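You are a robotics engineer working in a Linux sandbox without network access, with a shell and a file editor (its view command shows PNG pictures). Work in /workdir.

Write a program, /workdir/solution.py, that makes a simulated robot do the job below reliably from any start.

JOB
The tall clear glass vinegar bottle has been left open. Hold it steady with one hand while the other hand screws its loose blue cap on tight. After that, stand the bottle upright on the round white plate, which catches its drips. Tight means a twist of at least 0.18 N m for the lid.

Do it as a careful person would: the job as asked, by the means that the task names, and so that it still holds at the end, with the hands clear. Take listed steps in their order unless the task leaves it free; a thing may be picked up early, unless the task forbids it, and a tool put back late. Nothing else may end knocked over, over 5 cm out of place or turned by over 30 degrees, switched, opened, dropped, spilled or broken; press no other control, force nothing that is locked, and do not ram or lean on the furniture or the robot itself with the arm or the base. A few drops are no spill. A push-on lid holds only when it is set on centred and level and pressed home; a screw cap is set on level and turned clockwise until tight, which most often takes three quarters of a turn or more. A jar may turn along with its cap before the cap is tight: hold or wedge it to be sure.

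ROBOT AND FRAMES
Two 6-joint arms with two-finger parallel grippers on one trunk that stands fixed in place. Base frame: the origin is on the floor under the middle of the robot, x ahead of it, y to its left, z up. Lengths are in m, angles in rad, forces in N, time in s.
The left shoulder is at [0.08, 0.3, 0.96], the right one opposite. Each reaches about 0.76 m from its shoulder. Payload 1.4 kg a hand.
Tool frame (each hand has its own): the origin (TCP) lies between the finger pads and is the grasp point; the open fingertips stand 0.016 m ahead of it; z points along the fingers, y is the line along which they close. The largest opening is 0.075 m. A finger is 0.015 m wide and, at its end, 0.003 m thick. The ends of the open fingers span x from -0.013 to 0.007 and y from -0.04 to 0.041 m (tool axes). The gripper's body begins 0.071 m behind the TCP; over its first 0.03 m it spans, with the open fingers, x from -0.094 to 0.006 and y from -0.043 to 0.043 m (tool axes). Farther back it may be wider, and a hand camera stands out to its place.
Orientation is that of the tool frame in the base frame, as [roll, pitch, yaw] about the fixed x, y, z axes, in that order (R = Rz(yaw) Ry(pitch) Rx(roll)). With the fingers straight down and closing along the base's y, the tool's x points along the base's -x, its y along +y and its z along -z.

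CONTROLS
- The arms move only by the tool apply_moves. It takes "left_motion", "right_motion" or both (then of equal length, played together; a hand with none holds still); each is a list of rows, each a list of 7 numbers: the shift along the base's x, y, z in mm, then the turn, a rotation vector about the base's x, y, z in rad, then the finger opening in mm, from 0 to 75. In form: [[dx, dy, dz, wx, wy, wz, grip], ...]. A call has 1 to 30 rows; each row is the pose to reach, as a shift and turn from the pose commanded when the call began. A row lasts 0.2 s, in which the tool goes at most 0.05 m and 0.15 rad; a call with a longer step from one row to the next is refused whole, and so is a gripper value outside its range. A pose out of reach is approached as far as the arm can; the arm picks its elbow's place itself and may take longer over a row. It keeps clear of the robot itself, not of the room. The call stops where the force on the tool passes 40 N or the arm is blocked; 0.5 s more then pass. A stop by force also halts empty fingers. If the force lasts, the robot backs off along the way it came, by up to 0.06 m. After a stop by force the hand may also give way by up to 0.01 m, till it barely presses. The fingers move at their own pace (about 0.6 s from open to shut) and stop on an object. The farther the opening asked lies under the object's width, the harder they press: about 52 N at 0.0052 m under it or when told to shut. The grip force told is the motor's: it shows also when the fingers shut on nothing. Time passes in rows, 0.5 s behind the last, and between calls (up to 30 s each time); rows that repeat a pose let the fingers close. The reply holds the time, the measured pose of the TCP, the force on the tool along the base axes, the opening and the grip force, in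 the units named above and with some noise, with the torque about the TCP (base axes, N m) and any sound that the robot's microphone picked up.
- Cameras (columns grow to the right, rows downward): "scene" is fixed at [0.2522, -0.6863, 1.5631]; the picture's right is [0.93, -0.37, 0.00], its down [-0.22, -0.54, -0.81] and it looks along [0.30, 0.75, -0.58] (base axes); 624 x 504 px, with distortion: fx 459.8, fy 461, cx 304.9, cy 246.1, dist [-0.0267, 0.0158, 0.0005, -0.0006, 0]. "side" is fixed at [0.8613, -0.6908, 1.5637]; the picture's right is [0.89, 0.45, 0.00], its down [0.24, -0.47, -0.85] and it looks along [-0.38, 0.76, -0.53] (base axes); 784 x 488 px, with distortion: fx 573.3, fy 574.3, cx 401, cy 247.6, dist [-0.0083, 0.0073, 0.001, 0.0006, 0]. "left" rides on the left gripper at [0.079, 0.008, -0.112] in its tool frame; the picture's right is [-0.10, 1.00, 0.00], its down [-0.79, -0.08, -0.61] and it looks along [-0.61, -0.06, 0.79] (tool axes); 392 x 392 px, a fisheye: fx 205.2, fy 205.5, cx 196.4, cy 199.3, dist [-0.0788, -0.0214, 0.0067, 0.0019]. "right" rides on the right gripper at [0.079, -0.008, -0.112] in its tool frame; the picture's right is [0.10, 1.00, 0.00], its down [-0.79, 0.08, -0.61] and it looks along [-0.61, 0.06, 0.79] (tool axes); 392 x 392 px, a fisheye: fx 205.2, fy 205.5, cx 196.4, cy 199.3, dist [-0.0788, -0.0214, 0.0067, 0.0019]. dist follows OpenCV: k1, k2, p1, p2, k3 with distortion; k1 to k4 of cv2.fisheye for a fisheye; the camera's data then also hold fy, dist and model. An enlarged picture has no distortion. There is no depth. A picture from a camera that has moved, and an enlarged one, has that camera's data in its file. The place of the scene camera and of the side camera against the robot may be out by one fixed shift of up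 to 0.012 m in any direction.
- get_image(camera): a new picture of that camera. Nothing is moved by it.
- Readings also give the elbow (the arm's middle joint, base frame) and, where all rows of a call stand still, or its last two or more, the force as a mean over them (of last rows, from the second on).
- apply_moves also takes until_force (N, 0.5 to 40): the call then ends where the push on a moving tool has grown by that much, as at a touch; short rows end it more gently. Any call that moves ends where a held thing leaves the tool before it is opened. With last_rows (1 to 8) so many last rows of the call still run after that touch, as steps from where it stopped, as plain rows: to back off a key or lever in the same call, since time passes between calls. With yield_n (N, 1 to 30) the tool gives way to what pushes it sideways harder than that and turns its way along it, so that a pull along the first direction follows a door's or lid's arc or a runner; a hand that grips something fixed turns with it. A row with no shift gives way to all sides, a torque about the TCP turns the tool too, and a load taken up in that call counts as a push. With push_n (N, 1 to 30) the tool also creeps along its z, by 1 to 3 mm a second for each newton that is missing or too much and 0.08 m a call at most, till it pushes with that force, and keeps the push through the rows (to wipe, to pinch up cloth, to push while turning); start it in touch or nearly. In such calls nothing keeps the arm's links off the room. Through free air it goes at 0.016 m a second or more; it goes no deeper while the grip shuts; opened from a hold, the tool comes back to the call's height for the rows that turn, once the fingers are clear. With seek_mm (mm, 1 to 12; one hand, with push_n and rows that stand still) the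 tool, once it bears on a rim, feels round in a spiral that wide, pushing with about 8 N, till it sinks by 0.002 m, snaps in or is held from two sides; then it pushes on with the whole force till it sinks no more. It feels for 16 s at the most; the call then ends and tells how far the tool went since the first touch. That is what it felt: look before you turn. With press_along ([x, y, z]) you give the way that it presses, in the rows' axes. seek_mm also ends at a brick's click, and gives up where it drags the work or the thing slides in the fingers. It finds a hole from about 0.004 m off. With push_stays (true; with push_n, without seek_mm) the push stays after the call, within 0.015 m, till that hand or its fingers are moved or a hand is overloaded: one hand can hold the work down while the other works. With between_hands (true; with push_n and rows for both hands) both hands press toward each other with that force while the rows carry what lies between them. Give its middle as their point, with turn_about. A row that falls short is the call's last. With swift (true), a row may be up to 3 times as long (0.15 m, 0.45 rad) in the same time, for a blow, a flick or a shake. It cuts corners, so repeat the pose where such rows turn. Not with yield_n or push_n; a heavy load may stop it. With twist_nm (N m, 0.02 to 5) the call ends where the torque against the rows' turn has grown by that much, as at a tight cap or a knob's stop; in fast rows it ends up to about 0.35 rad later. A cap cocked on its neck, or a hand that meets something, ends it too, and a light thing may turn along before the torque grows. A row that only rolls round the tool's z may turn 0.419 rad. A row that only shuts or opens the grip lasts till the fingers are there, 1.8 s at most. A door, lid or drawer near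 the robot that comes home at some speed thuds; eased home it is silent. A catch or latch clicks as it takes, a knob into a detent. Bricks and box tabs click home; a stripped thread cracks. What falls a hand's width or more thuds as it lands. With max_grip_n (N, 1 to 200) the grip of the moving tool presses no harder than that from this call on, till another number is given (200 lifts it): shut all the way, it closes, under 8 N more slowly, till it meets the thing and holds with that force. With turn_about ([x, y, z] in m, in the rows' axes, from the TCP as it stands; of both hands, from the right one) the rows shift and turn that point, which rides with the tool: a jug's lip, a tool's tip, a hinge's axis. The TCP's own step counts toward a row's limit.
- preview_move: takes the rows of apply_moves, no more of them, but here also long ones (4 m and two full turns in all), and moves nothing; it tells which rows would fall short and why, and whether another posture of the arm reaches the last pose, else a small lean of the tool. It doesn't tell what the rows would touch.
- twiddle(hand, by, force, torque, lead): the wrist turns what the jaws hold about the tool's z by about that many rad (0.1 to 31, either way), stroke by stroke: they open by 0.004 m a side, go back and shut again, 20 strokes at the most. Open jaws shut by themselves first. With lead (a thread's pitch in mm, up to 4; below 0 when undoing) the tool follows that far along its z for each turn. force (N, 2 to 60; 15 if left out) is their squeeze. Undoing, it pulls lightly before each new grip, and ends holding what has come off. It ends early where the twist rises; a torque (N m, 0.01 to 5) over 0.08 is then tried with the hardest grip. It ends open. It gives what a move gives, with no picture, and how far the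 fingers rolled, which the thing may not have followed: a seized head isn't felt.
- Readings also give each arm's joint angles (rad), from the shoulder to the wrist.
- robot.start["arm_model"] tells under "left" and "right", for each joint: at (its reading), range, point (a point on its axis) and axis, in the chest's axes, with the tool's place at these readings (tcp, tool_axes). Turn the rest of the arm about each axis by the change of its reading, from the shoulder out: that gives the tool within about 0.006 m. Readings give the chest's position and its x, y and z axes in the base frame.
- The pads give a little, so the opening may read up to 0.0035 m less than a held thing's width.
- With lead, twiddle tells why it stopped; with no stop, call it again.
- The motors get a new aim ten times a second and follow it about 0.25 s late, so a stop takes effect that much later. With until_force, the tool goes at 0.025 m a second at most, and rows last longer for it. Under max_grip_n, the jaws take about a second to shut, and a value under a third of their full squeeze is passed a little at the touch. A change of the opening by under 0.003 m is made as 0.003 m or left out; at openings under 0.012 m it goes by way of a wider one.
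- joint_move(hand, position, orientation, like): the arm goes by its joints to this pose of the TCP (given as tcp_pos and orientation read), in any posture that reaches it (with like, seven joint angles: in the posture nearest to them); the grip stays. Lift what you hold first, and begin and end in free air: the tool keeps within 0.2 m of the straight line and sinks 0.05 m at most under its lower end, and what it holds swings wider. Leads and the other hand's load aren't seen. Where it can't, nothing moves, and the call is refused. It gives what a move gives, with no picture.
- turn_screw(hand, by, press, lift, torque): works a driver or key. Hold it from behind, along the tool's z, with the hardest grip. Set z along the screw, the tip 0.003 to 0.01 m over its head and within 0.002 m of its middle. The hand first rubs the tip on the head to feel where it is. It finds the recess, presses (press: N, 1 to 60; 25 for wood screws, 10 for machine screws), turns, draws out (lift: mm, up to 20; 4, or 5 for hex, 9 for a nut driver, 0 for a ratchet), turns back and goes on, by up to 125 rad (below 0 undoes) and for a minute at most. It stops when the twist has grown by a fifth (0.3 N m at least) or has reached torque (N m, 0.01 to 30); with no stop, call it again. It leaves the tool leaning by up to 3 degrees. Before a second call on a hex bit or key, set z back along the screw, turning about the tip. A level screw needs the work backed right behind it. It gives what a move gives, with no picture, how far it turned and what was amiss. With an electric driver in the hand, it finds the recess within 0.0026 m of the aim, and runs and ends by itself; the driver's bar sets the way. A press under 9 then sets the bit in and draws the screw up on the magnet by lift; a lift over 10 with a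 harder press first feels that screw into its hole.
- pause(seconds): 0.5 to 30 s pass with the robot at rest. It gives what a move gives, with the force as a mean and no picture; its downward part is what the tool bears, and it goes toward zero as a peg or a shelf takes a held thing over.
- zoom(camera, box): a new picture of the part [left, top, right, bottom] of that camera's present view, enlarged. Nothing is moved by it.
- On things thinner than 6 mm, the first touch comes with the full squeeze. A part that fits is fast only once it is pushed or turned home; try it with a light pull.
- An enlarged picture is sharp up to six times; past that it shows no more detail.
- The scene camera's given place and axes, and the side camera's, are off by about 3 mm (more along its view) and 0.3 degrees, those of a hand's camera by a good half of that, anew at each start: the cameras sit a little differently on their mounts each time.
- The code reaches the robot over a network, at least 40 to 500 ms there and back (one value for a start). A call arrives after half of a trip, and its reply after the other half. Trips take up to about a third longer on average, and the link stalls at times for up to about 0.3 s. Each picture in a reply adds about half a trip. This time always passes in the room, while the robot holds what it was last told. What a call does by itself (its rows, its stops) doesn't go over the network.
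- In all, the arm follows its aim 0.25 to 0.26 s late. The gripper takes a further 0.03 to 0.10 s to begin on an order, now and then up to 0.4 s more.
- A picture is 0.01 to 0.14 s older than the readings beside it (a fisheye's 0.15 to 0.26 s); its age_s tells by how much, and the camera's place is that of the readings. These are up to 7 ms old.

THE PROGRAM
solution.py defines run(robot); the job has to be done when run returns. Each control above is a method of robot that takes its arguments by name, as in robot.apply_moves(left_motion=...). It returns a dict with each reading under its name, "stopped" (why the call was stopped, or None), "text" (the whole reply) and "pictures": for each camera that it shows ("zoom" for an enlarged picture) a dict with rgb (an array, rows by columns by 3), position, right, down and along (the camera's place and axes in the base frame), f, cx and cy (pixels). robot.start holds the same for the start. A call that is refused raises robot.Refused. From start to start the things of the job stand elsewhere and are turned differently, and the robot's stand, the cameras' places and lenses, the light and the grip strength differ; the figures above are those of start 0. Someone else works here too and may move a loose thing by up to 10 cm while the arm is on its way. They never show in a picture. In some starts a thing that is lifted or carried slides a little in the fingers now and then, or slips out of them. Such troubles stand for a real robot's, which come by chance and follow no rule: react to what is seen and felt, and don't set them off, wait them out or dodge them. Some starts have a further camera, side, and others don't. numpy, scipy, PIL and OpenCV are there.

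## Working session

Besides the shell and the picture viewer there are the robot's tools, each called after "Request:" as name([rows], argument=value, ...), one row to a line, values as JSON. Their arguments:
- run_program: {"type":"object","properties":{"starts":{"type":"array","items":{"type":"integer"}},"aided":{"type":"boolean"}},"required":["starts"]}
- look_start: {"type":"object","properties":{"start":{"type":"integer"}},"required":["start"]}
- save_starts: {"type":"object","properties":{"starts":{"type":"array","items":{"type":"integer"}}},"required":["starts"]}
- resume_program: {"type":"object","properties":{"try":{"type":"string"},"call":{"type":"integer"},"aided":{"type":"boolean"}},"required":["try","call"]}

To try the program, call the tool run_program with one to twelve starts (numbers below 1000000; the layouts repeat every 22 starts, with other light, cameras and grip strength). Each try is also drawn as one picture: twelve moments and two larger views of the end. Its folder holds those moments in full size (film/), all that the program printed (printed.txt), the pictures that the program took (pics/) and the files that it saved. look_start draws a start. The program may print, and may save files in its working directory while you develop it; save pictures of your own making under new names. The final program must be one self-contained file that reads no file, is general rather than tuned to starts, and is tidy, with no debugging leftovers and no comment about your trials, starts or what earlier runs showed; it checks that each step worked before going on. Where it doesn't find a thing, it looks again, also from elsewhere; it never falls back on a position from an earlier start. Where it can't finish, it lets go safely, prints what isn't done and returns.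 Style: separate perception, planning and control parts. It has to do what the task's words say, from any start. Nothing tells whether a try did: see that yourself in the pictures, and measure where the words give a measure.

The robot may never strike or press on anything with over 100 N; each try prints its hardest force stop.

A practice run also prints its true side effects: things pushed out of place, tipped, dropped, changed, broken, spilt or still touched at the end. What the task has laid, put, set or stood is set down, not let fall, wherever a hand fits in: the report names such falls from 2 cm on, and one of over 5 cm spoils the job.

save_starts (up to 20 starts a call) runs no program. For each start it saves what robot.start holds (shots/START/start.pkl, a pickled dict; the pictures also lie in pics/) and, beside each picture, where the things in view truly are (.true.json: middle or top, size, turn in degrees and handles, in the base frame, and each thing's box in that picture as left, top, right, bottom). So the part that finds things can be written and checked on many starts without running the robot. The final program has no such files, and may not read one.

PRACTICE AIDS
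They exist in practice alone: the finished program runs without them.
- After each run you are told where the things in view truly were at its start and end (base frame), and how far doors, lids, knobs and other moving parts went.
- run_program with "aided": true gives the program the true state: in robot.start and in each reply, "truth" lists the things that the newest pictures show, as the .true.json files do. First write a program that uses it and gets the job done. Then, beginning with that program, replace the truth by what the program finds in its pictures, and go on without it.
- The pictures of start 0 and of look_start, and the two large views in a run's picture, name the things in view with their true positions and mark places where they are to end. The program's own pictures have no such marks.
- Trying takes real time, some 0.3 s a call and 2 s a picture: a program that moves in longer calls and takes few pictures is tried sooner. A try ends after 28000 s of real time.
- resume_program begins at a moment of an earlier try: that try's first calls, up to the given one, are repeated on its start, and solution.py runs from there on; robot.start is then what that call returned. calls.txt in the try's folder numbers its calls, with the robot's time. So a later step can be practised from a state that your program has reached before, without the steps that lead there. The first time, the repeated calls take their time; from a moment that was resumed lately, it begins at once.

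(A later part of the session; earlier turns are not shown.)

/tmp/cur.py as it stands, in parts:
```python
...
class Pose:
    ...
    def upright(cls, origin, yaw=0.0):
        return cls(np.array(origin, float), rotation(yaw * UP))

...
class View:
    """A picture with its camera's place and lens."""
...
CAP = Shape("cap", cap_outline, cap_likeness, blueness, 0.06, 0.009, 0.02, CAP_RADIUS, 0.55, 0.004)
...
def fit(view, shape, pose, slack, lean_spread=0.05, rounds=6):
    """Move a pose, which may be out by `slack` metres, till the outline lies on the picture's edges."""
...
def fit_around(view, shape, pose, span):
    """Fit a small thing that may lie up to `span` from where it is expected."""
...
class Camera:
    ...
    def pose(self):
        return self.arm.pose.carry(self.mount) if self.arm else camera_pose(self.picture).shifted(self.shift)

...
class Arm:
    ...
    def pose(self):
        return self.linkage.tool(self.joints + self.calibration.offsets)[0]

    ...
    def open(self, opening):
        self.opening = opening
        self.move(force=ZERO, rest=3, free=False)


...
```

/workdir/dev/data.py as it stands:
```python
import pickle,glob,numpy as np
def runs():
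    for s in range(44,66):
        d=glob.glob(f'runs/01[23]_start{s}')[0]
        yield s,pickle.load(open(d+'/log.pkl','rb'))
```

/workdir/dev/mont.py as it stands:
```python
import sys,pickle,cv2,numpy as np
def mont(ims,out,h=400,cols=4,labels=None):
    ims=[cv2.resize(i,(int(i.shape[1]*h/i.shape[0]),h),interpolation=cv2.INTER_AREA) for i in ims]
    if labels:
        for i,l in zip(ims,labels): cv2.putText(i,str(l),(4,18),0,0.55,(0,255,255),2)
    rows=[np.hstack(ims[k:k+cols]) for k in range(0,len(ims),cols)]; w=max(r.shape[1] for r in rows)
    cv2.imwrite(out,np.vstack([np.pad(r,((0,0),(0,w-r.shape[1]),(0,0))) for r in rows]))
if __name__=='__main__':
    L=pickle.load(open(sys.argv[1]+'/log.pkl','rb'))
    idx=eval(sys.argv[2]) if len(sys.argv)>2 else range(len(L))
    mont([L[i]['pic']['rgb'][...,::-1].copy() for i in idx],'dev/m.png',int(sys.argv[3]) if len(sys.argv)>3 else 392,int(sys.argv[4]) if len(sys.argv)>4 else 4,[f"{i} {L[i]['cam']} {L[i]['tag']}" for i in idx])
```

```bash
cd /workdir; grep -v "learn misfit" runs/023_start89/log.txt | cut -c1-220 | tail -42; echo; grep -v "learn misfit" runs/023_start83/log.txt | cut -c1-220 | tail -24;  echo; grep -v "learn misfit" runs/020_start1/log.txt | cut -c1-220 | tail -30
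```

```text
[130 131s] stroke 48 [0.   0.08 0.05 0.08 0.06 0.11 0.1 ] 0.12 -0.07 0.0303
[133 136s] capped neck 0.92
[133 136s] regrip [-1.1  0.1  1.3] 0.0020588923126410373 [ 0.2 -0.4] -124.0
[134 139s] pinch 0.0303 32.8
[140 146s] stroke 48 [0.   0.1  0.11 0.11 0.08 0.09 0.03] 0.06 -0.01 0.0306
[143 150s] capped neck 0.9
[143 150s] regrip [-0.6 -0.5  0.8] 0.0016876172812002928 [-0.2  0.1] -172.0
[144 153s] pinch 0.0303 32.4
[150 160s] stroke 48 [0.   0.11 0.11 0.12 0.05 0.06 0.09] 0.15 -0.03 0.0303
[153 165s] capped neck 0.86
[153 165s] regrip [-0.5 -1.2  1.2] 0.001097363984622617 [ 0.  -0.5] 141.0
[154 168s] pinch 0.0303 33.4
[160 175s] stroke 48 [0.   0.03 0.09 0.1  0.1  0.11 0.04] 0.1 0.02 0.0303
[163 179s] capped neck 0.87
[163 179s] regrip [-0.2 -1.2  2. ] 0.0006340637353255984 [-0.2 -0.1] 94.0
[164 182s] pinch 0.0303 33.7
[171 190s] stroke 36 [0.   0.1  0.16 0.29 0.3  0.33 0.36 0.58] 0.62 -0.54 0.0303
[174 194s] capped neck 0.84
[174 194s] regrip [ 1.1 -0.9  1.4] 0.0004991635889534556 [0.1 0.6] 61.0
[178 201s] find scene cap NONE
[179 201s] find side cap NONE
[179 201s] aligned [-24.7   8.8   0. ] False
[180 201s] find scene plate [0.7054 0.1674 0.9044] lean [0.1 0.1] q 0.41 off [ 4.5  5.5 -7. ] err [16.4  0.4 -5.6]
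[180 201s] plate [0.6772 0.1709 0.9147] [ -63.3 -252.6    0.8]
[181 201s] bottle in hand [ 6.1 -3.5 -4.5] [-0.4 -0.5] 0.85 foot [ 0.6141 -0.082   0.9152] true [ 0.632 -0.083  0.91 ] 0
[182 206s] STOPPED stopped in row 11 (left hand): the arm was blocked; the commanded pose is now the measured one | 0.0648 57.7 0.0564 0.0 001, -0.0, 0.9601] / chest axes: [[1.0, 0.0, -0.0001], [0.0, 1.0, 0.0], [0.0001, 
[184 207s] bottle in hand [ 4.3 -4.1 -1.8] [ 4.3 -3.7] 0.8 foot [ 0.6144 -0.0821  0.9204] true [ 0.629 -0.081  0.908] 5
[184 207s] SANK [  0.3  -0.2 -28.8]
[185 213s] carry [ 7.3 -2.3 30.2] 4.0 lead [-5.4  3.  -3.1] [-10.   -3.1  22.6] 9.0
[186 213s] bottle in hand [ 7.5 -2.8 -7.8] [-4.5  2.8] 0.78 foot [0.6817 0.1741 0.9763] true [0.7   0.164 0.969] 6
[187 215s] carry [ 6.9 -2.4  2.4] 2.0 lead [-6.6 -0.   4.5] [-9.6 -6.2 30.6] 9.5
[188 215s] bottle in hand [ 5.8 -3.1 -6.4] [-0.   1.6] 0.81 foot [0.6848 0.1673 0.9531] true [0.703 0.162 0.945] 4
[189 215s] find scene cap [0.7121 0.163  1.1669] lean [-0.5  0.5] q 0.67 off [ 2.6  4.5 -1.7] err [10.1 -7.   2.9]
[189 215s] aligned [-26.1   6.    0. ] True
[190 215s] find scene plate [0.7014 0.1628 0.9103] lean [-0.3  0.2] q 0.87 off [-0.5  0.7 -1.1] err [12.4 -4.2  0.3]
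[190 215s] plate [0.6748 0.168  0.9147] [10.  -0.7 38.4]
[193 219s] bottle in hand [ 5.4 -3.3 -5.7] [1.1 2. ] 0.73 foot [0.688 0.162 0.923] true [0.706 0.157 0.915] 5
[193 219s] down [ 3.2 -5.3  2.3]
[195 221s] bottle in hand [31.1 -8.4 -6.2] [-0.1 -1. ] 0.84 foot [0.6867 0.1537 0.9197] true [0.704 0.148 0.916] 0
[198 227s] find scene plate [0.7013 0.1624 0.9106] lean [-0.2  0.3] q 0.89 off [ 0.4  0.4 -0.8] err [12.3 -4.6  0.6]
[199 227s] find scene bottle [0.7156 0.1428 0.9154] lean [0.1 0.6] q 0.82 off [ 14.7 -19.1  -2. ] err [11.6 -5.2 -0.6]
[199 227s] final bottle [ 13.6 -20.7   0. ]

[155 195s] stroke 34 [0.   0.06 0.19 0.23 0.27 0.3  0.3  0.32 0.42] 0.49 -0.34 0.0297
[158 199s] capped neck 0.88
[158 199s] regrip [ 0.5 -0.   1.9] 0.00010781255594358922 [-0.2  0.5] 65.0
[162 207s] find scene cap NONE
[163 207s] find side cap NONE
[163 207s] aligned [11.5 -6.8 -0. ] False
[164 207s] find scene plate [0.6201 0.2464 0.9179] lean [ 0.4 -0.5] q 0.93 off [-0.1 -0.9 -1.9] err [-5.9 -3.6  7.9]
[164 207s] plate [0.6318 0.2405 0.9194] [ -41.4 -273.9   -2. ]
[165 207s] bottle in hand [ 0.6  0.5 -4.8] [-1.9  0.5] 1.0 foot [ 0.5904 -0.0332  0.9173] true [ 0.584 -0.028  0.91 ] 0
[166 211s] carry [1.2 0.3 3.1] 4.6 lead [ 2.9 -1.6 47.7] [ 2.1  1.7 29.7] 3.9
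[167 211s] bottle in hand [ 1.   0.9 -4.8] [-2.6  1.1] 1.0 foot [ 0.5919 -0.0327  0.9565] true [ 0.585 -0.029  0.947] 1
[168 217s] carry [-1.6  1.4  3.6] 4.5 lead [ 4.4  1.2 31.3] [ 3.1  2.8 16.2] 2.1
[169 217s] bottle in hand [ 0.7  0.5 -4.4] [-2.9  0.3] 1.0 foot [0.6302 0.2413 0.9577] true [0.62  0.244 0.953] 2
[170 217s] find scene cap NONE
[171 217s] find side cap NONE
[171 217s] aligned [11.5 -6.8 -0. ] False
[172 217s] find scene plate [0.6203 0.246  0.917 ] lean [ 0.3 -0.3] q 0.69 off [ 0.  -1.3 -2.8] err [-5.7 -4.   7. ]
[172 217s] plate [0.632  0.2406 0.9194] [-1.8  0.7 38.4]
[175 223s] bottle in hand [ 0.5  0.2 -4.4] [-1.4  0.8] 1.0 foot [0.6276 0.2411 0.9192] true [0.617 0.244 0.916] 2
[175 223s] down [-2.5 -0.2 -6.1]
[177 225s] bottle in hand [ 1.  -2.8 -2.1] [-1.8 -0.7] 1.0 foot [0.6269 0.2376 0.9184] true [0.616 0.24  0.916] 0
[180 231s] find scene plate [0.6201 0.2464 0.918 ] lean [ 0.4 -0.4] q 0.72 off [-0.3 -1.  -1.8] err [-5.9 -3.6  8. ]
[181 231s] find scene bottle [0.6123 0.2414 0.9326] lean [0.1 0.2] q 0.73 off [-8.  -5.9  6.8] err [-3.7  1.4 16.6]
[181 231s] final bottle [-8.5 -9.7  0. ]

[147 176s] pinch 0.0304 34.0
[155 184s] stroke 34 [0.   0.06 0.19 0.26 0.28 0.34 0.35 0.38 0.52] 0.57 -0.47 0.0304
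[158 188s] capped neck 0.83
[158 188s] regrip [-0.4 -2.2  1.4] 0.0005765756754697077 [0.4 0.5] 58.0
[162 195s] find scene cap NONE
[163 195s] find side cap [ 0.6425 -0.0744  1.1326] lean [-0.1  0. ] q 0.68 off [4.2 3.3 1.2] err [2.5 3.6 3.6]
[163 195s] aligned [-16.4  -2.7   0. ] True
[164 195s] find scene plate NONE
[166 195s] find side plate [0.6955 0.1669 0.909 ] lean [-0.5  0.2] q 1.00 off [ 1.7 -1.1 -3.3] err [ 6.5 -0.1 -1. ]
[166 195s] plate [0.6765 0.1659 0.9158] [ -49.1 -244.3    0.4]
[167 195s] bottle in hand [ 6.6 -1.5 -5.1] [-0.1 -0.6] 0.88 foot [ 0.6273 -0.0781  0.9165] true [ 0.64  -0.078  0.91 ] 0
[168 199s] carry [ 3.5 -1.7 14.2] 4.0 lead [-3.7  2.3 18.1] [-8.3 -6.6 47.1] 9.4
[169 199s] bottle in hand [ 7.6 -1.2 -6.4] [-1.7  0.8] 0.86 foot [ 0.6301 -0.0786  0.9636] true [ 0.642 -0.08   0.954] 2
[170 202s] STOPPED stopped in row 7 (left hand): the arm was blocked; the commanded pose is now the measured one
[172 204s] bottle in hand [ 4.9 -2.1 -1.7] [ 5.  -2.3] 0.75 foot [ 0.6305 -0.0808  0.9198] true [ 0.639 -0.079  0.908] 6
[172 204s] SANK [  3.2  -2.7 -30.5]
[173 209s] carry [2.9 0.5 6.9] 3.3 lead [-2.5  1.   8. ] [-4.3 -7.  32. ] 9.6
[174 209s] bottle in hand [ 6.7 -1.9 -6.2] [-0.2  1.1] 0.82 foot [0.6766 0.17   0.9556] true [0.69  0.164 0.948] 3
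[175 212s] carry [ 1.8 -0.2 -2.3] 2.8 lead [-2.1 -1.5 12.6] [-3.8 -9.5 36.6] 10.1
[176 212s] bottle in hand [ 6.4 -1.6 -5.7] [0.9 1.5] 0.78 foot [0.6789 0.1654 0.9483] true [0.692 0.163 0.94 ] 4
[177 212s] find scene cap [0.6949 0.1637 1.1621] lean [ 0.1 -0.1] q 0.57 off [-0.3 -4.5 -1.4] err [-0.1 -6.3  2.1]
[177 212s] aligned [-14.9   4.1   0. ] True
[178 212s] find scene plate [0.6932 0.1695 0.9119] lean [-0. -0.] q 0.88 off [ 0.3  0.9 -0.4] err [4.2 2.5 1.9]
[178 212s] plate [0.678  0.1731 0.9158] [ 0.8 -7.7 32.5]
[181 216s] bottle in hand [ 6.4 -1.5 -5.8] [1.1 1.3] 0.78 foot [0.6817 0.1646 0.922 ] true [0.696 0.163 0.915] 4
[181 216s] down [ 2.9 -0.8  0.2]
[183 217s] bottle in hand [16.9 -4.7 -4.7] [-0.1 -0.5] 0.75 foot [0.6807 0.1592 0.92  ] true [0.694 0.157 0.916] 0
[186 224s] find scene plate [0.6932 0.1695 0.9119] lean [ 0. -0.] q 0.87 off [ 0.2  0.5 -0.4] err [4.2 2.5 1.9]
[187 224s] find scene bottle [0.6978 0.1594 0.9153] lean [0.5 0.9] q 0.93 off [ 4.8 -9.6 -3. ] err [ 4.8  2.4 -0.7]
[187 224s] final bottle [  2.8 -13.7   0. ]
```

```bash
cd /workdir; cat runs/023_start85/log.txt | cut -c1-220 | sed -n 1,60p
```

```text
[2 0s] find scene plate [0.6814 0.2233 0.9076] lean [0.2 0.5] q 0.92 off [ 41.4 203.3  -2.4] err [-1.6 -4.7 -2.4]
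[4 0s] find scene bottle [ 0.7036 -0.0412  0.9094] lean [-0.2 -0.2] q 0.72 off [ 63.6 -61.2  -0.6] err [ 1.6 -2.2 -0.6]
[6 0s] find scene cap [ 0.6931 -0.128   0.9145] lean [0.4 0.1] q 0.73 off [  53.1 -148.     4.5] err [3.1 2.  4.5]
[8 0s] find side plate [0.6911 0.2282 0.9081] lean [-0.1 -0.5] q 1.00 off [ 51.1 208.2  -1.9] err [ 8.1  0.2 -1.9]
[10 0s] find side bottle [ 0.7075 -0.0423  0.9099] lean [0.3 0.4] q 0.84 off [ 67.5 -62.3  -0.1] err [ 5.5 -3.3 -0.1]
[12 0s] find side cap [ 0.6955 -0.1337  0.9129] lean [0.  0.1] q 1.00 off [  55.5 -153.7    2.9] err [ 5.5 -3.7  2.9]
[20 13s] ready 0.909653042340232 0.5800000000000003 {'bottle': array([ 0.705 , -0.0418,  0.9097]), 'cap': array([ 0.6944, -0.1315,  0.9097]), 'plate': array([0.6877, 0.2271, 0.9097])} [array([ 2.6, -0.3, -0.1]), array([-
[21 13s] find scene cap [ 0.6956 -0.1285  0.9142] lean [0.5 0.1] q 0.72 off [1.3 3.1 4.6] err [5.6 1.5 4.2]
[23 13s] find right cap [ 0.6942 -0.1374  0.9221] lean [-2.5  2.9] q 1.00 off [ 1.8 -4.4 12.4] err [ 4.2 -7.4 12.1]
[23 13s]    learn misfit [ 1.4 -4.  12.4] [-2.5  2.9] offsets [-0.   0.1  0.1  1.2  0.2  1.4] foot [ 0.6913 -0.133   0.91  ]
[26 18s] find right cap [ 0.6859 -0.1276  0.9155] lean [-2.2  0. ] q 0.94 off [-5.5  5.3  5.5] err [-4.1  2.4  5.5]
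[26 18s]    learn misfit [-5.8  5.3  5.5] [-2.2  0. ] offsets [-0.2  0.4  0.2  1.3 -0.2  1.6] foot [ 0.6872 -0.1318  0.911 ]
[32 20s] find right cap NONE
[37 20s] find right cap NONE
[37 20s] SETBACK ^^
                             [lambda grip: self.well_above(backed_off(grip, 0.005, 0.018)),
                             ^^^^^^^^^^^^^^^^^^^^^^^^^^^^^^^^^^^^^^^^^^^^^^^^^^^^^^^^^^^^^^
                              lambda grip: backed_off(grip, 0.005, 0.018)])
                              ^^^^^^^^^^^^^^^^^^^^^^^^^^^^^^^^^^^^^^^^^^^^^
  File "solution.py", line 1187, in home_in
    thing = needed(self.sight(shape), f"the {self.side} hand lost sight of the {shape.name}")
  File "solution.py", line 885, in needed
    raise Setback(lack)
<run_path>.Setback: the right hand lost sight of the cap

[42 30s] find scene cap [ 0.6956 -0.1286  0.9141] lean [0.4 0.1] q 0.73 off [3.2 4.4 4.5] err [5.6 1.4 4.1]
[43 30s] find right cap [ 0.6875 -0.1401  0.9089] lean [-1.   1.2] q 1.00 off [ 1.5 -8.8 -2.2] err [ -2.5 -10.1  -1.1]
[43 30s]    learn misfit [ 1.3 -8.6 -2.2] [-1.   1.2] offsets [-0.2  0.4  0.1  1.4  0.2  1.8] foot [ 0.686  -0.1322  0.9108]
[46 34s] find right cap [ 0.6851 -0.1297  0.911 ] lean [-1.5 -0.2] q 0.93 off [-0.9  2.5  0.2] err [-4.9  0.3  1. ]
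[46 34s]    learn misfit [-1.2  2.5  0.2] [-1.5 -0.2] offsets [-0.3  0.4  0.1  1.5  0.1  1.9] foot [ 0.6849 -0.1312  0.9105]
[49 36s] find right cap [ 0.6846 -0.1304  0.9111] lean [0.2 1. ] q 0.93 off [-0.3  0.9  0.6] err [-5.4 -0.4  1.1]
[49 36s]    learn misfit [-0.2  1.   0.6] [0.2 1. ] offsets [-0.4  0.4  0.2  1.5  0.3  2. ] foot [ 0.6848 -0.1306  0.9107]
[49 36s] steep 36.0 50.0 [ 0.6224 -0.28    0.9109] bias [-7.6  2.6  0. ]
[51 42s] pinch 0.0308 16.8
[59 51s] find right cap [ 0.6204 -0.2828  0.9109] lean [-1.3  0.3] q 0.92 off [-1.9 -2.8  0.2] err [-5.6 -4.8  0.9]
[59 51s]    learn misfit [-2.1 -2.8  0.2] [-1.3  0.3] offsets [-0.3  0.5  0.1  1.3  0.4  2.2] foot [ 0.6213 -0.281   0.9107]
[60 51s] find scene bottle [ 0.7063 -0.0413  0.9094] lean [-0.2 -0.2] q 0.72 off [ 1.3  0.5 -0.2] err [ 4.3 -2.3 -0.6]
[62 51s] find scene plate [0.684  0.2228 0.9074] lean [0.3 0.5] q 0.93 off [-3.8 -4.3 -2.3] err [ 1.  -5.2 -2.6]
[64 55s] find left bottle [ 0.6916 -0.04    0.8904] lean [4.6 0.3] q 0.87 off [-14.9   1.1 -19.3] err [-10.4  -1.  -19.6]
[64 55s]    learn misfit [ -5.7   1.8 -19.6] [4.6 0.3] offsets [-0.1 -0.1 -0.  -3.  -0.3  2.1] foot [ 0.708  -0.0413  0.911 ]
[66 57s] find left bottle [ 0.7071 -0.0393  0.9129] lean [0.7 0. ] q 0.82 off [-1.   2.   1.9] err [ 5.1 -0.3  2.9]
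[66 57s]    learn misfit [0.4 2.  1.9] [0.7 0. ] offsets [-0.1  0.   0.  -3.3 -0.3  2.2] foot [ 0.7083 -0.041   0.9121]
[68 59s] find left bottle [ 0.7075 -0.0396  0.9126] lean [0.4 0. ] q 0.72 off [-0.8  1.4  0.5] err [ 5.5 -0.6  2.6]
[68 59s]    learn misfit [0.1 1.5 0.5] [0.4 0. ] offsets [-0.2  0.1  0.  -3.4 -0.2  2.3] foot [ 0.7085 -0.0404  0.9125]
[70 61s] bottle in hand [-2.6  1.3 30.7] [-1.9  1. ] 0.88 foot [ 0.7078 -0.0391  0.9131] true [ 0.702 -0.039  0.91 ] 0
[72 63s] bottle in hand [ 1.2  1.  -3.1] [-1.8  1. ] 0.92 foot [ 0.7093 -0.0387  0.9129] true [ 0.702 -0.039  0.91 ] 0
[74 66s] bottle in hand [ 1.   0.8 -2.7] [-1.6  0.9] 0.88 foot [ 0.7094 -0.0391  0.9129] true [ 0.702 -0.039  0.91 ] 0
[74 66s] clasp -29.999999999999996 84.0 0.0635 57.8 tilt 83.71259059461211 1.8738524277589192 bias [2.  1.3 0. ]
[74 66s] work spot [ 0.635  -0.08    0.9129] [ 0.7094 -0.0391  0.9129]
[75 66s] bottle in hand [ 1.   0.8 -2.7] [-1.7  0.9] 0.88 foot [ 0.7094 -0.0391  0.9129] true [ 0.702 -0.039  0.91 ] 0
[76 69s] carry [-0.2 -0.3 -2.9] 4.0 lead [ 2.9 -2.9 53.8] [-0.9  0.1 41.3] 5.5
[77 69s] bottle in hand [ 1.1  1.  -3.1] [-0.9  0.7] 0.89 foot [ 0.7089 -0.039   0.9249] true [ 0.701 -0.04   0.919] 1
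[78 72s] carry [-1.3 -0.1 -8. ] 4.1 lead [ 3.6 -5.6 55.6] [-0.4 -2.3 43.6] 5.0
[79 72s] bottle in hand [ 1.1  0.5 -2.8] [-0.3  1. ] 0.89 foot [ 0.6335 -0.0807  0.9199] true [ 0.627 -0.082  0.914] 2
[80 74s] carry [ 0.5 -0.7  0.6] 4.6 lead [ 3.  -3.1 52.7] [-0.8 -0.  40.7] 4.7
[81 74s] bottle in hand [ 1.1  0.7 -2.9] [-1.3  1.4] 0.88 foot [ 0.6356 -0.0804  0.9286] true [ 0.628 -0.083  0.923] 1
[84 78s] bottle in hand [ 0.7  0.6 -3.1] [-0.9  1.1] 0.89 foot [ 0.6366 -0.0812  0.9128] true [ 0.629 -0.084  0.91 ] 1
[84 78s] down [ 1.  -0.8 -0.2]
[86 80s] bottle in hand [ 1.   0.1 -4.5] [-1.6  1.4] 0.88 foot [ 0.6352 -0.0804  0.9124] true [ 0.628 -0.083  0.91 ] 0
[88 81s] bottle in hand [-1.3  1.3 -4.9] [-1.9  1.7] 0.88 foot [ 0.6352 -0.0802  0.9129] true [ 0.628 -0.083  0.91 ] 0
```

```bash
cd /workdir; cat dev/show.py; python3 dev/show.py 400 4 023_start85:26,27,28,29,30,31,32,33 && echo ok; cat runs/023_start89/moves.txt | tail -14 | cut -c1-260
```

```text
from load import *
SH={s.name:s for s in(CAP,HELD_CAP,RING,BOTTLE,LABEL,PLATE)}
def best_fits(l):
    b={}
    for n,o,ax,q in l['fits']:
        if n not in b or q>=b[n][1]: b[n]=(Pose(o,ax),q)
    return b
def draw(l,crop=True):
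    v=View(l['pic'],l['gains'],Pose(*l['pose'])); S=2; im=cv2.resize(v.lens['rgb'][...,::-1],None,fx=S,fy=S,interpolation=cv2.INTER_CUBIC); U=[]
    for n,(pose,q) in best_fits(l).items():
        P,N=SH[n].outline(v,pose); uv=v.project(P); off,ok=find_edges(v,SH[n],uv,N,2); U.append(uv)
        for u,o,k in zip(uv,off,ok): cv2.circle(im,tuple(int(x) for x in np.clip(np.round((u+.5)*S-.5),-9,9999)),2,(0,255,0) if k and abs(o)<1 else (0,0,255),-1)
    if crop and U:
        uv=np.concatenate(U); c=(uv.min(0)+uv.max(0))/2*S; h=min(int(np.ptp(uv,axis=0).max()*S*.65)+10,600); im=cv2.getRectSubPix(im,(2*h,2*h),(float(c[0]),float(c[1])))
    return im[::-1,::-1].copy() if l['cam'] in('left','right') else im
if __name__=='__main__':
    ims=[];lab=[]; h=int(sys.argv[1]); cols=int(sys.argv[2])
    for a in sys.argv[3:]:
        d,ns=a.split(':'); L=pickle.load(open(glob.glob(f'runs/{d}')[0]+'/log.pkl','rb'))
        for n in ns.split(','):
            for l in L:
                if l['n']==int(n.strip('f')): ims.append(draw(l,'f' not in n)); lab.append(f"{d[-4:]} {n}")
    mont(ims,'dev/m.png',h,cols,lab)
ok
172 191.6 right 5 [-3.24   3.705 10.106  0.016 -0.024  0.042 46.   ] -> [0.62, -0.078, 1.1626] [0.302, 0.372, 0.0, 1.41, -0.185, 1.302, 0.021] [4.6, 0.7, 1.9] 0.0465 0.2
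173 194.0 right 9 [  5.405  -4.87  -14.181  -0.058   0.003   0.587  46.   ] -> [0.6221, -0.081, 1.1572] [0.14, 0.651, 0.0, 0.965, 0.066, 0.553, -0.11] [-6.9, -0.3, -2.6] 0.0465 0.2
175 196.3 right 5 [ 0.144  0.046 -0.021 -0.    -0.    -0.001 56.   ] -> [0.6216, -0.0807, 1.1572] [0.138, 0.656, 0.0, 0.953, 0.079, 0.545, -0.112] [-6.1, -0.1, -1.4] 0.0564 0.1
176 198.2 right 7 [-34.843 -63.816  35.35   -0.006  -0.004   0.007  56.   ] -> [0.5934, -0.1447, 1.1819] [0.012, 0.52, 0.0, 1.052, 0.161, 0.421, -0.154] [5.7, 1.0, 0.5] 0.0564 0.1
177 201.4 right 13 [-208.272 -159.285  -78.252   -0.305    0.341   -0.819   56.   ] -> [0.3832, -0.3036, 1.1111] [-0.223, -0.44, 0.0, 1.963, 0.627, 1.073, -0.302] [2.1, 0.7, 1.4] 0.0564 0.1
182 205.5 left 11 [ 2.28   1.702 98.205 -0.098 -0.159 -0.004  0.   ] -> [0.618, -0.0897, 1.0732] [0.522, 0.759, 0.0, 1.115, -0.222, 1.187, -0.063] [-0.3, -0.5, -1.6] 0.0648 57.7
183 207.0 left 5 [-2.237  0.69  -8.224  0.015  0.027  0.003  0.   ] -> [0.6178, -0.0898, 1.0698] [0.524, 0.759, 0.0, 1.124, -0.225, 1.19, -0.065] [5.0, -2.7, -0.8] 0.0648 58.0
185 212.9 left 26 [ 62.962 255.761  56.523  -0.016  -0.203  -0.014   0.   ] -> [0.6841, 0.1638, 1.1246] [0.01, 0.71, 0.0, 1.15, -0.405, 0.663, -0.038] [-0.4, 0.1, -3.0] 0.0648 58.1
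187 215.2 left 7 [  3.314  -8.585 -17.297  -0.003   0.063   0.002   0.   ] -> [0.6886, 0.1582, 1.0997] [0.023, 0.74, 0.0, 1.148, -0.361, 0.684, -0.037] [0.0, 0.8, -4.2] 0.0648 58.1
191 217.8 left 8 [  7.101  -3.03  -37.368  -0.014  -0.015  -0.009   0.   ] -> [0.6918, 0.1563, 1.0717] [0.024, 0.773, 0.0, 1.227, -0.51, 0.684, -0.024] [0.5, -0.4, -1.6] 0.0648 58.1
192 218.9 left 3 [ 1.971 -2.104 -1.172  0.001  0.051 -0.002  0.   ] -> [0.6921, 0.1536, 1.0691] [0.028, 0.782, 0.0, 1.194, -0.443, 0.684, -0.021] [-3.3, -0.3, -3.8] 0.0648 57.7
194 220.8 left 5 [-1.276 -1.671  2.094 -0.045  0.025  0.003 75.   ] -> [0.6931, 0.1498, 1.0913] [0.031, 0.78, 0.0, 1.18, -0.531, 0.686, 0.047] [2.1, 0.0, -0.7] 0.0747 0.0
196 223.7 left 11 [-51.745  60.454  24.339  -0.039  -0.05    0.     75.   ] -> [0.6434, 0.2083, 1.121] [-0.087, 0.572, 0.0, 1.499, -0.792, 0.588, 0.157] [6.6, -0.3, 0.0] 0.0747 0.1
197 226.9 left 13 [-267.884   91.823   10.068    0.396    0.485    0.49    75.   ] -> [0.373, 0.2997, 1.1342] [-0.255, -0.469, 0.0, 1.918, 0.681, 0.965, -0.435] [0.4, -1.0, -1.7] 0.0747 0.1
```

View /workdir/dev/m.png

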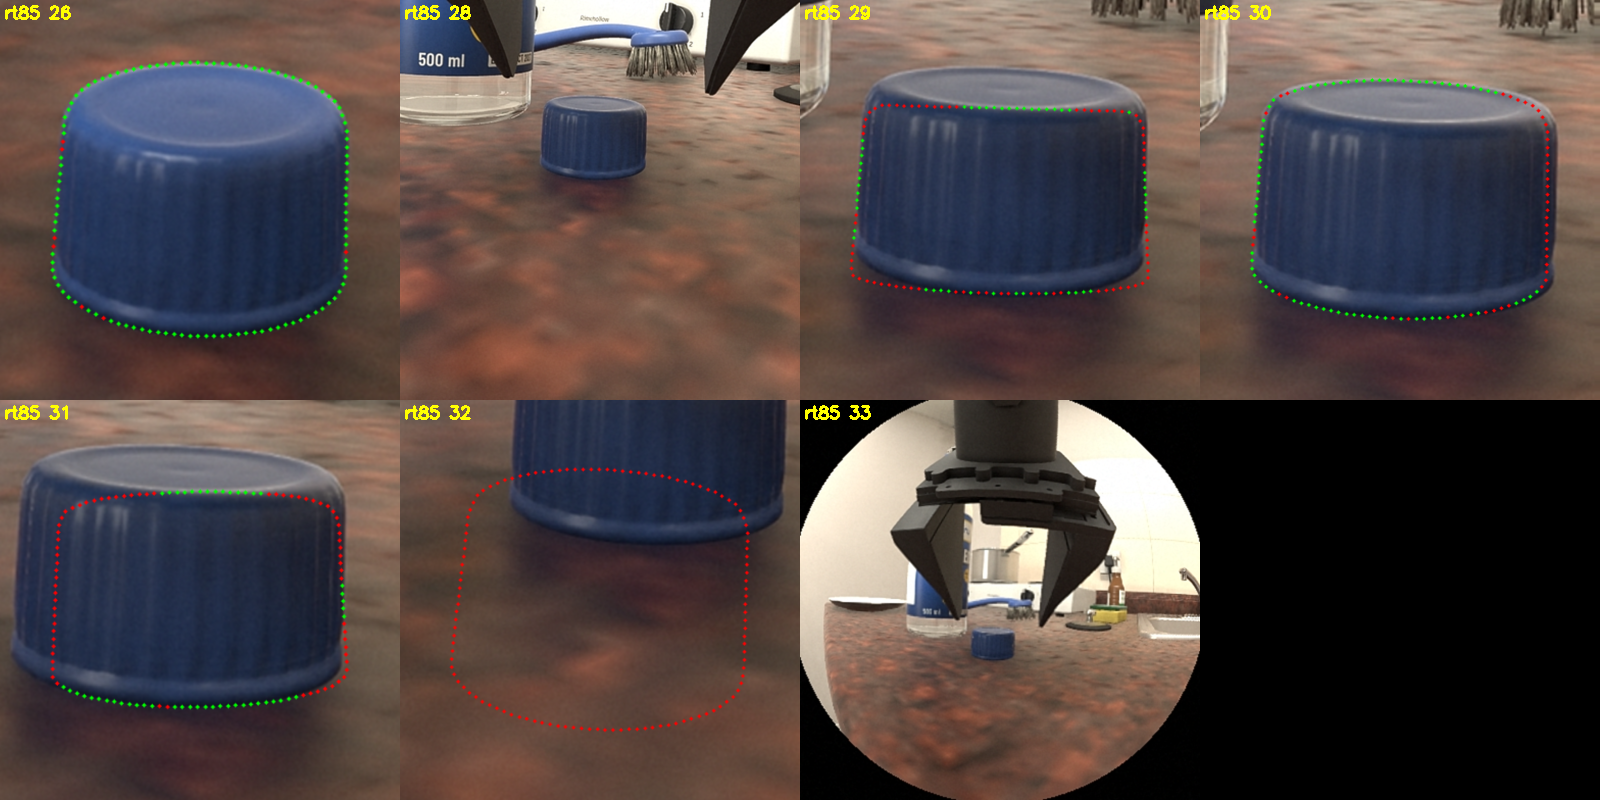

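```bash
cd /workdir; cat dev/load.py; cat > dev/r5.py <<'EOF'
from load import *
L=pickle.load(open('runs/023_start85/log.pkl','rb'))
for l in L:
    if l['n'] in (29,30,31,32,34,35,36,37):
        v=View(l['pic'],l['gains'],Pose(*l['pose']))
        for n,o,ax,q in l['fits']:
            p=Pose.upright(o)
            print(l['n'],o.round(4),round(q,2),'refit',round(fit(v,CAP,p,0.008).support,2),'around',(lambda s:(round(s.support,2),s.pose.origin.round(4)))(fit_around(v,CAP,p,0.012)))
EOF
PYTHONPATH=dev python3 dev/r5.py
```

```text
import sys,pickle,glob,json,time; sys.path.insert(0,'/workdir/dev')
import numpy as np, cv2
np.set_printoptions(precision=4,suppress=True,linewidth=200)
exec(''.join(open(f).read() for f in sorted(glob.glob('/workdir/src/*.py'))))
from data import runs
from mont import mont
def foot(t,n): return np.array([*t[n]['centre'][:2],0.91])
def overlay(v,shape,pose,S=2,crop=True,flip=False):
    im=cv2.resize(v.lens['rgb'][...,::-1],None,fx=S,fy=S,interpolation=cv2.INTER_CUBIC)
    P,N=shape.outline(v,pose); uv=v.project(P); off,ok=find_edges(v,shape,uv,N,2)
    for u,n,o,k in zip(uv,N,off,ok):
        cv2.circle(im,tuple(np.round((u+.5)*S-.5).astype(int)),1,(0,255,0) if k and abs(o)<1 else (0,0,255),-1)
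    if crop:
        c=((uv.min(0)+uv.max(0))/2*S).astype(int); h=int(np.ptp(uv,axis=0).max()*S*.62)+4
        im=cv2.getRectSubPix(im,(2*h,2*h),(float(c[0]),float(c[1])))
    return im[::-1,::-1].copy() if flip else im
def shots(ids=range(40)):
    for i in ids:
        s=pickle.load(open(f'/workdir/shots/{i}/start.pkl','rb')); th={}
        for f in glob.glob(f'/workdir/shots/{i}/pics/*.true.json'):
            for t in json.load(open(f))['things']: th[t['name']]=t
        yield i,s,th
def gains(L,cam): return white_balance([l for l in L if l['cam']==cam][0]['pic'])Traceback (most recent call last):
  File "/workdir/dev/r5.py", line 1, in <module>
    from load import *
  File "/workdir/dev/load.py", line 2, in <module>
    import numpy as np, cv2
ModuleNotFoundError: No module named 'cv2'
```

```bash
cd /workdir; python3 dev/r5.py
```

```text
29 [ 0.6838 -0.1317  0.909 ] 0.4 refit 0.78 around (np.float64(0.8), array([ 0.6851, -0.1303,  0.9111]))
30 [ 0.6887 -0.1267  0.9102] 0.55 refit 0.82 around (np.float64(0.82), array([ 0.6855, -0.1301,  0.9112]))
31 [ 0.702  -0.1195  0.904 ] 0.42 refit 0.82 around (np.float64(0.82), array([ 0.6854, -0.1302,  0.9114]))
32 [ 0.6773 -0.1318  0.8954] 0.0 refit 0.0 around (np.float64(0.81), array([ 0.6855, -0.13  ,  0.9113]))
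34 [ 0.6833 -0.132   0.9095] 0.41 refit 0.42 around (np.float64(0.82), array([ 0.6855, -0.13  ,  0.9113]))
35 [ 0.6497 -0.0976  0.9361] 0.39 refit 0.39 around (np.float64(0.41), array([ 0.6497, -0.0977,  0.9361]))
36 [ 0.6938 -0.1212  0.9056] 0.43 refit 0.81 around (np.float64(0.82), array([ 0.6856, -0.13  ,  0.9113]))
37 [0.7246 0.0624 0.9132] 0.5 refit 0.49 around (np.float64(0.5), array([0.7255, 0.064 , 0.913 ]))
```

```bash
cd /workdir; grep -E "left|carry|SANK|down|clasp|bottle in hand|offsets|STOPPED" runs/023_start89/log.txt | grep -v "find" | cut -c1-200 | awk '{print}' | sed -n 1,60p; grep " left " runs/023_start89/moves.txt | cut -c1-230 | sed -n 1,40p
```

```text
[26 13s]    learn misfit [-4.8 -9.7 30. ] [-3.  -0.6] offsets [ 0.1  0.2  0.2  1.8 -0.2 -0.3] foot [ 0.6981 -0.1856  0.9128]
[29 17s]    learn misfit [-15.6  10.4   7.7] [-2.8 -1.6] offsets [-0.3  0.7  0.3  1.3 -0.8 -1. ] foot [ 0.6882 -0.1832  0.9148]
[33 20s]    learn misfit [-2.3  3.5 -1.4] [-2.9 -0.8] offsets [-0.5  0.7  0.3  1.7 -0.4 -1.5] foot [ 0.6852 -0.1821  0.9136]
[45 37s]    learn misfit [-4.  -1.6  0.9] [-2.5 -0.1] offsets [-0.4  0.8  0.2  1.5 -0.4 -1.4] foot [ 0.6172 -0.2805  0.9137]
[49 41s]    learn misfit [-22.1  -4.4  47.4] [-6.4  1.7] offsets [ 0.1  0.7  0.2  4.9  2.2 -1.3] foot [ 0.6828 -0.0508  0.913 ]
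[51 43s]    learn misfit [-9.7  6.2  3. ] [-0.7  0. ] offsets [-0.   0.8  0.1  5.   2.8 -1.5] foot [ 0.6782 -0.047   0.9132]
[53 45s]    learn misfit [-8.2 -2.2  1.7] [ 0.1 -0.1] offsets [ 0.2  0.9  0.1  4.9  2.4 -1.5] foot [ 0.6743 -0.0473  0.9137]
[55 46s] bottle in hand [-3.8 -2.3 31.2] [-0.1 -0.4] 0.91 foot [ 0.6688 -0.049   0.9149] true [ 0.685 -0.051  0.91 ] 0
[57 48s] bottle in hand [ 0.  -1.3 -4.3] [-0.1 -0.5] 0.88 foot [ 0.6679 -0.0492  0.915 ] true [ 0.685 -0.051  0.91 ] 0
[59 51s] bottle in hand [ 1.  -3.3 -4.5] [-0.1 -0.6] 0.86 foot [ 0.6674 -0.0503  0.9147] true [ 0.685 -0.052  0.91 ] 0
[59 51s] clasp -42.0 84.0 0.0651 57.8 tilt 83.9794145463904 -0.28010997086526856 bias [-24.7   8.8   0. ]
[60 51s] bottle in hand [ 1.  -3.3 -4.5] [-0.1 -0.6] 0.86 foot [ 0.6674 -0.0503  0.9147] true [ 0.685 -0.052  0.91 ] 0
[61 54s] STOPPED stopped in row 9 (left hand): the arm was blocked; the commanded pose is now the measured one | 0.0651 57.9 0.0555 0.1 ition: [0.0, -0.0, 0.9601] / chest axes: [[1.0, 0.0, 0.0], [0.0,
[63 56s] bottle in hand [-1.  -3.6 -3.2] [ 2.2 -2.1] 0.85 foot [ 0.6659 -0.0496  0.918 ] true [ 0.681 -0.05   0.909] 3
[63 56s] SANK [ -1.5   0.7 -11.6]
[64 59s] STOPPED stopped in row 12 (left hand): the arm was blocked; the commanded pose is now the measured one | 0.0648 57.8 0.0555 0.0 tion: [0.0, -0.0, 0.9601] / chest axes: [[1.0, 0.0, 0.0], [0.0,
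[66 61s] bottle in hand [-1.  -3.8 -4. ] [ 0.6 -0.9] 0.85 foot [ 0.6162 -0.0814  0.9171] true [ 0.633 -0.083  0.91 ] 1
[66 61s] SANK [  1.9  -1.4 -12.6]
[69 63s] bottle in hand [-0.6 -3.2 -4.8] [-0.2 -0.7] 0.86 foot [ 0.6184 -0.0823  0.9159] true [ 0.635 -0.085  0.91 ] 0
[69 63s] down [ 2.2 -0.9  1.2]
[71 65s] bottle in hand [ 8.5 -4.3 -7.1] [-0.1 -0.6] 0.84 foot [ 0.6174 -0.082   0.9155] true [ 0.635 -0.085  0.91 ] 0
[74 67s] bottle in hand [ 5.9 -0.7 -4.5] [-0.2 -0.5] 0.88 foot [ 0.6169 -0.0834  0.9166] true [ 0.635 -0.085  0.91 ] 0
[76 70s] bottle in hand [ 5.9 -3.4 -4.8] [-0.8 -0.7] 0.84 foot [ 0.6153 -0.0845  0.9167] true [ 0.633 -0.086  0.91 ] 1
[76 70s] clasp -50 84 0.0648 57.6 tilt 85.23935413264851 -0.022120883087822563 bias [-24.7   8.8   0. ]
[79 72s]    learn misfit [-2.6  3.3  1. ] [-0.7 -0.4] offsets [-0.5  0.9  0.   1.7 -0.5 -1.7] foot [ 0.6159 -0.2801  0.914 ]
[86 84s]    learn misfit [ 3.6 -1.6  4.4] [-2.2 -2.9] offsets [-0.5  1.   0.1  2.3 -0.2 -2.3] foot [ 0.6238 -0.0901  0.9133]
[88 88s]    learn misfit [ 2.6 -2.7  0.5] [-1.8 -1.4] offsets [-0.4  0.9 -0.   2.7 -0.5 -1.8] foot [ 0.6247 -0.0915  0.9134]
[91 91s]    learn misfit [-0.4 -0.3 -2.4] [-0.5 -0.6] offsets [-0.4  0.8 -0.1  2.7 -0.6 -1.7] foot [ 0.6242 -0.0917  0.9133]
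[94 93s]    learn misfit [-0.7  0.4 -1.9] [-0.4 -0.6] offsets [-0.4  0.8 -0.1  2.7 -0.6 -1.7] foot [ 0.6239 -0.0916  0.9132]
[97 96s]    learn misfit [-0.4  1.3 -1.9] [-0.3 -0.5] offsets [-0.4  0.8 -0.1  2.7 -0.6 -1.6] foot [ 0.6237 -0.0914  0.9131]
[100 98s]    learn misfit [-0.6  0.8 -1.7] [-0.4 -0.8] offsets [-0.4  0.7 -0.2  2.8 -0.7 -1.6] foot [ 0.6236 -0.0914  0.913 ]
[103 101s]    learn misfit [-0.6  2.  -1. ] [-0.2 -0.6] offsets [-0.4  0.7 -0.2  2.7 -0.7 -1.6] foot [ 0.6235 -0.0912  0.9129]
[106 103s]    learn misfit [-0.4  1.3 -0.2] [-0.4 -0.7] offsets [-0.4  0.7 -0.2  2.8 -0.7 -1.7] foot [ 0.6235 -0.0911  0.9128]
[109 106s]    learn misfit [-0.3  0.6  0.8] [-0.5 -0.8] offsets [-0.4  0.7 -0.2  2.8 -0.8 -1.7] foot [ 0.6235 -0.0911  0.9128]
[112 108s]    learn misfit [ 0.1  0.8 -0.2] [-0.1 -2. ] offsets [-0.4  0.7 -0.2  2.9 -0.8 -1.8] foot [ 0.6235 -0.0911  0.9126]
[121 120s]    learn misfit [ 1.  -0.8  1. ] [ 0.7 -0.4] offsets [-0.4  0.7 -0.2  2.9 -0.6 -1.9] foot [ 0.6235 -0.0911  0.9126]
[123 121s]    learn misfit [ 1.1 -0.3  1. ] [ 0.4 -0.4] offsets [-0.4  0.8 -0.1  2.9 -0.5 -2. ] foot [ 0.6236 -0.0912  0.9125]
[133 136s]    learn misfit [ 1.   0.2 -0.3] [ 0.3 -0.4] offsets [-0.5  0.7 -0.1  2.9 -0.5 -2. ] foot [ 0.6236 -0.0911  0.9125]
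[143 150s]    learn misfit [ 0.4  0.7 -0.7] [-0.2  0.2] offsets [-0.5  0.7 -0.1  2.8 -0.5 -2. ] foot [ 0.6237 -0.0911  0.9124]
[153 165s]    learn misfit [ 0.5  0.7 -0.8] [ 0.  -0.5] offsets [-0.5  0.7 -0.1  2.8 -0.4 -2. ] foot [ 0.6237 -0.0911  0.9124]
[163 179s]    learn misfit [ 0.3  0.6 -1.4] [-0.2 -0.1] offsets [-0.5  0.7 -0.1  2.8 -0.4 -2. ] foot [ 0.6237 -0.0911  0.9123]
[174 194s]    learn misfit [-0.9  1.4 -1.4] [0.2 0.6] offsets [-0.5  0.7 -0.1  2.7 -0.5 -1.9] foot [ 0.6237 -0.091   0.9124]
[181 201s] bottle in hand [ 6.1 -3.5 -4.5] [-0.4 -0.5] 0.85 foot [ 0.6141 -0.082   0.9152] true [ 0.632 -0.083  0.91 ] 0
[182 206s] STOPPED stopped in row 11 (left hand): the arm was blocked; the commanded pose is now the measured one | 0.0648 57.7 0.0564 0.0 001, -0.0, 0.9601] / chest axes: [[1.0, 0.0, -0.0001], [0.0, 
[184 207s] bottle in hand [ 4.3 -4.1 -1.8] [ 4.3 -3.7] 0.8 foot [ 0.6144 -0.0821  0.9204] true [ 0.629 -0.081  0.908] 5
[184 207s] SANK [  0.3  -0.2 -28.8]
[185 213s] carry [ 7.3 -2.3 30.2] 4.0 lead [-5.4  3.  -3.1] [-10.   -3.1  22.6] 9.0
[186 213s] bottle in hand [ 7.5 -2.8 -7.8] [-4.5  2.8] 0.78 foot [0.6817 0.1741 0.9763] true [0.7   0.164 0.969] 6
[187 215s] carry [ 6.9 -2.4  2.4] 2.0 lead [-6.6 -0.   4.5] [-9.6 -6.2 30.6] 9.5
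[188 215s] bottle in hand [ 5.8 -3.1 -6.4] [-0.   1.6] 0.81 foot [0.6848 0.1673 0.9531] true [0.703 0.162 0.945] 4
[193 219s] bottle in hand [ 5.4 -3.3 -5.7] [1.1 2. ] 0.73 foot [0.688 0.162 0.923] true [0.706 0.157 0.915] 5
[193 219s] down [ 3.2 -5.3  2.3]
[195 221s] bottle in hand [31.1 -8.4 -6.2] [-0.1 -1. ] 0.84 foot [0.6867 0.1537 0.9197] true [0.704 0.148 0.916] 0
18 5.3 left 5 [-10.626   0.093 120.638  -0.009  -0.089  -0.002  75.   ] -> [0.3887, 0.3036, 1.0014] [-0.01, 0.314, 0.0, 1.363, 1.377, 1.569, -0.009] [-1.2, 0.3, -2.5] 0.075 0.1
19 8.3 left 12 [-9.338  6.723 94.64  -0.152 -0.915 -0.329 75.   ] -> [0.3792, 0.3097, 1.0997] [-0.234, -0.417, 0.0, 1.953, 0.681, 1.086, -0.34] [2.4, 0.0, 2.5] 0.075 0.0
48 41.2 left 14 [ 165.034 -265.449   -5.908   -0.216   -0.393   -0.236   75.   ] -> [0.541, 0.0476, 1.0943] [0.436, 0.171, 0.0, 1.864, -0.353, 1.414, -0.014] [-4.5, 2.3, -0.2] 0.075 0.0
50 43.0 left 4 [ 46.015 -19.823 -13.341  -0.006  -0.119  -0.185  75.   ] -> [0.5865, 0.025, 1.0836] [0.379, 0.394, 0.0, 1.716, -0.529, 1.18, -0.063] [-5.2, 2.4, 0.1] 0.075 0.1
52 44.6 left 4 [ 39.217 -37.322 -23.32    0.003   0.012  -0.005  75.   ] -> [0.6272, -0.0105, 1.066] [0.412, 0.607, 0.0, 1.47, -0.504, 1.203, -0.061] [-6.2, 3.0, -0.9] 0.075 0.1
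54 46.5 left 5 [ 17.223 -24.531  -5.14   -0.005   0.008   0.003  75.   ] -> [0.6453, -0.0343, 1.0603] [0.44, 0.721, 0.0, 1.302, -0.445, 1.232, -0.058] [-6.6, 3.4, -0.4] 0.075 0.0
56 48.4 left 6 [ 24.295 -25.546   0.647  -0.002   0.001   0.002  75.   ] -> [0.6699, -0.0594, 1.0612] [0.463, 0.873, 0.0, 1.03, -0.326, 1.255, -0.058] [-8.6, 5.7, -1.2] 0.075 0.0
58 50.9 left 8 [-0.009 -0.009  0.    -0.     0.    -0.     0.   ] -> [0.671, -0.0592, 1.0618] [0.464, 0.876, 0.0, 1.023, -0.323, 1.265, -0.052] [-1.2, 1.5, 1.8] 0.0651 57.8
61 54.1 left 9 [-1.226  1.858 71.568 -0.062 -0.137 -0.007  0.   ] -> [0.6695, -0.0572, 1.063] [0.463, 0.871, 0.0, 0.983, -0.23, 1.267, -0.056] [-1.9, 1.2, -0.8] 0.0651 57.9
62 55.7 left 5 [ 0.143 -0.558 -1.076  0.     0.     0.003  0.   ] -> [0.6694, -0.0576, 1.063] [0.463, 0.873, 0.0, 0.981, -0.23, 1.267, -0.056] [-0.6, 1.2, -0.7] 0.0648 57.6
64 59.3 left 12 [-55.041 -32.876  57.85   -0.073  -0.17   -0.156   0.   ] -> [0.6192, -0.0897, 1.0614] [0.52, 0.763, 0.0, 1.206, -0.372, 1.182, -0.061] [-1.7, 0.8, -0.9] 0.0648 57.8
65 60.8 left 5 [ 0.113 -0.542 -1.028  0.     0.     0.003  0.   ] -> [0.6192, -0.0898, 1.0613] [0.52, 0.763, 0.0, 1.206, -0.372, 1.182, -0.061] [-0.4, -0.2, -0.9] 0.0648 58.3
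67 61.9 left 2 [  0.337   0.013 -16.433   0.005  -0.009  -0.011   0.   ] -> [0.6205, -0.0899, 1.0602] [0.517, 0.768, 0.0, 1.23, -0.429, 1.175, -0.063] [0.1, -0.8, 4.3] 0.0648 57.5
68 63.1 left 3 [ 2.159 -1.235  9.359  0.001 -0.003 -0.001  0.   ] -> [0.6211, -0.0915, 1.0607] [0.518, 0.775, 0.0, 1.21, -0.412, 1.173, -0.063] [-6.8, 3.9, -0.9] 0.0648 58.2
70 64.8 left 5 [ 0.37  -0.337  2.556 -0.007 -0.008  0.    75.   ] -> [0.6222, -0.0926, 1.0695] [0.52, 0.775, 0.0, 1.201, -0.429, 1.173, -0.066] [-4.7, 1.5, -1.5] 0.075 0.0
72 66.0 left 3 [-7.17  -0.771  6.909 -0.001  0.002  0.003 75.   ] -> [0.6202, -0.0928, 1.0671] [0.522, 0.77, 0.0, 1.215, -0.433, 1.176, -0.068] [6.1, -3.2, -0.3] 0.075 0.0
73 67.2 left 3 [-2.311 -0.453 -3.558  0.006  0.018  0.001 75.   ] -> [0.6174, -0.0942, 1.068] [0.527, 0.761, 0.0, 1.22, -0.424, 1.18, -0.066] [5.0, -1.9, 0.3] 0.075 0.1
75 69.5 left 8 [ 0.296 -0.173  1.628 -0.003 -0.005 -0.     0.   ] -> [0.6181, -0.0939, 1.0682] [0.527, 0.761, 0.0, 1.22, -0.426, 1.187, -0.066] [5.5, -3.0, 0.1] 0.0648 57.6
77 70.5 left 2 [ -1.408   0.778 -19.805   0.027   0.047  -0.      0.   ] -> [0.6183, -0.0937, 1.0671] [0.527, 0.761, 0.0, 1.222, -0.426, 1.185, -0.065] [4.4, -2.5, 2.1] 0.0648 58.0
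182 205.5 left 11 [ 2.28   1.702 98.205 -0.098 -0.159 -0.004  0.   ] -> [0.618, -0.0897, 1.0732] [0.522, 0.759, 0.0, 1.115, -0.222, 1.187, -0.063] [-0.3, -0.5, -1.6] 0.0648 57.7
183 207.0 left 5 [-2.237  0.69  -8.224  0.015  0.027  0.003  0.   ] -> [0.6178, -0.0898, 1.0698] [0.524, 0.759, 0.0, 1.124, -0.225, 1.19, -0.065] [5.0, -2.7, -0.8] 0.0648 58.0
185 212.9 left 26 [ 62.962 255.761  56.523  -0.016  -0.203  -0.014   0.   ] -> [0.6841, 0.1638, 1.1246] [0.01, 0.71, 0.0, 1.15, -0.405, 0.663, -0.038] [-0.4, 0.1, -3.0] 0.0648 58.1
187 215.2 left 7 [  3.314  -8.585 -17.297  -0.003   0.063   0.002   0.   ] -> [0.6886, 0.1582, 1.0997] [0.023, 0.74, 0.0, 1.148, -0.361, 0.684, -0.037] [0.0, 0.8, -4.2] 0.0648 58.1
191 217.8 left 8 [  7.101  -3.03  -37.368  -0.014  -0.015  -0.009   0.   ] -> [0.6918, 0.1563, 1.0717] [0.024, 0.773, 0.0, 1.227, -0.51, 0.684, -0.024] [0.5, -0.4, -1.6] 0.0648 58.1
192 218.9 left 3 [ 1.971 -2.104 -1.172  0.001  0.051 -0.002  0.   ] -> [0.6921, 0.1536, 1.0691] [0.028, 0.782, 0.0, 1.194, -0.443, 0.684, -0.021] [-3.3, -0.3, -3.8] 0.0648 57.7
194 220.8 left 5 [-1.276 -1.671  2.094 -0.045  0.025  0.003 75.   ] -> [0.6931, 0.1498, 1.0913] [0.031, 0.78, 0.0, 1.18, -0.531, 0.686, 0.047] [2.1, 0.0, -0.7] 0.0747 0.0
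196 223.7 left 11 [-51.745  60.454  24.339  -0.039  -0.05    0.     75.   ] -> [0.6434, 0.2083, 1.121] [-0.087, 0.572, 0.0, 1.499, -0.792, 0.588, 0.157] [6.6, -0.3, 0.0] 0.0747 0.1
197 226.9 left 13 [-267.884   91.823   10.068    0.396    0.485    0.49    75.   ] -> [0.373, 0.2997, 1.1342] [-0.255, -0.469, 0.0, 1.918, 0.681, 0.965, -0.435] [0.4, -1.0, -1.7] 0.0747 0.1
```

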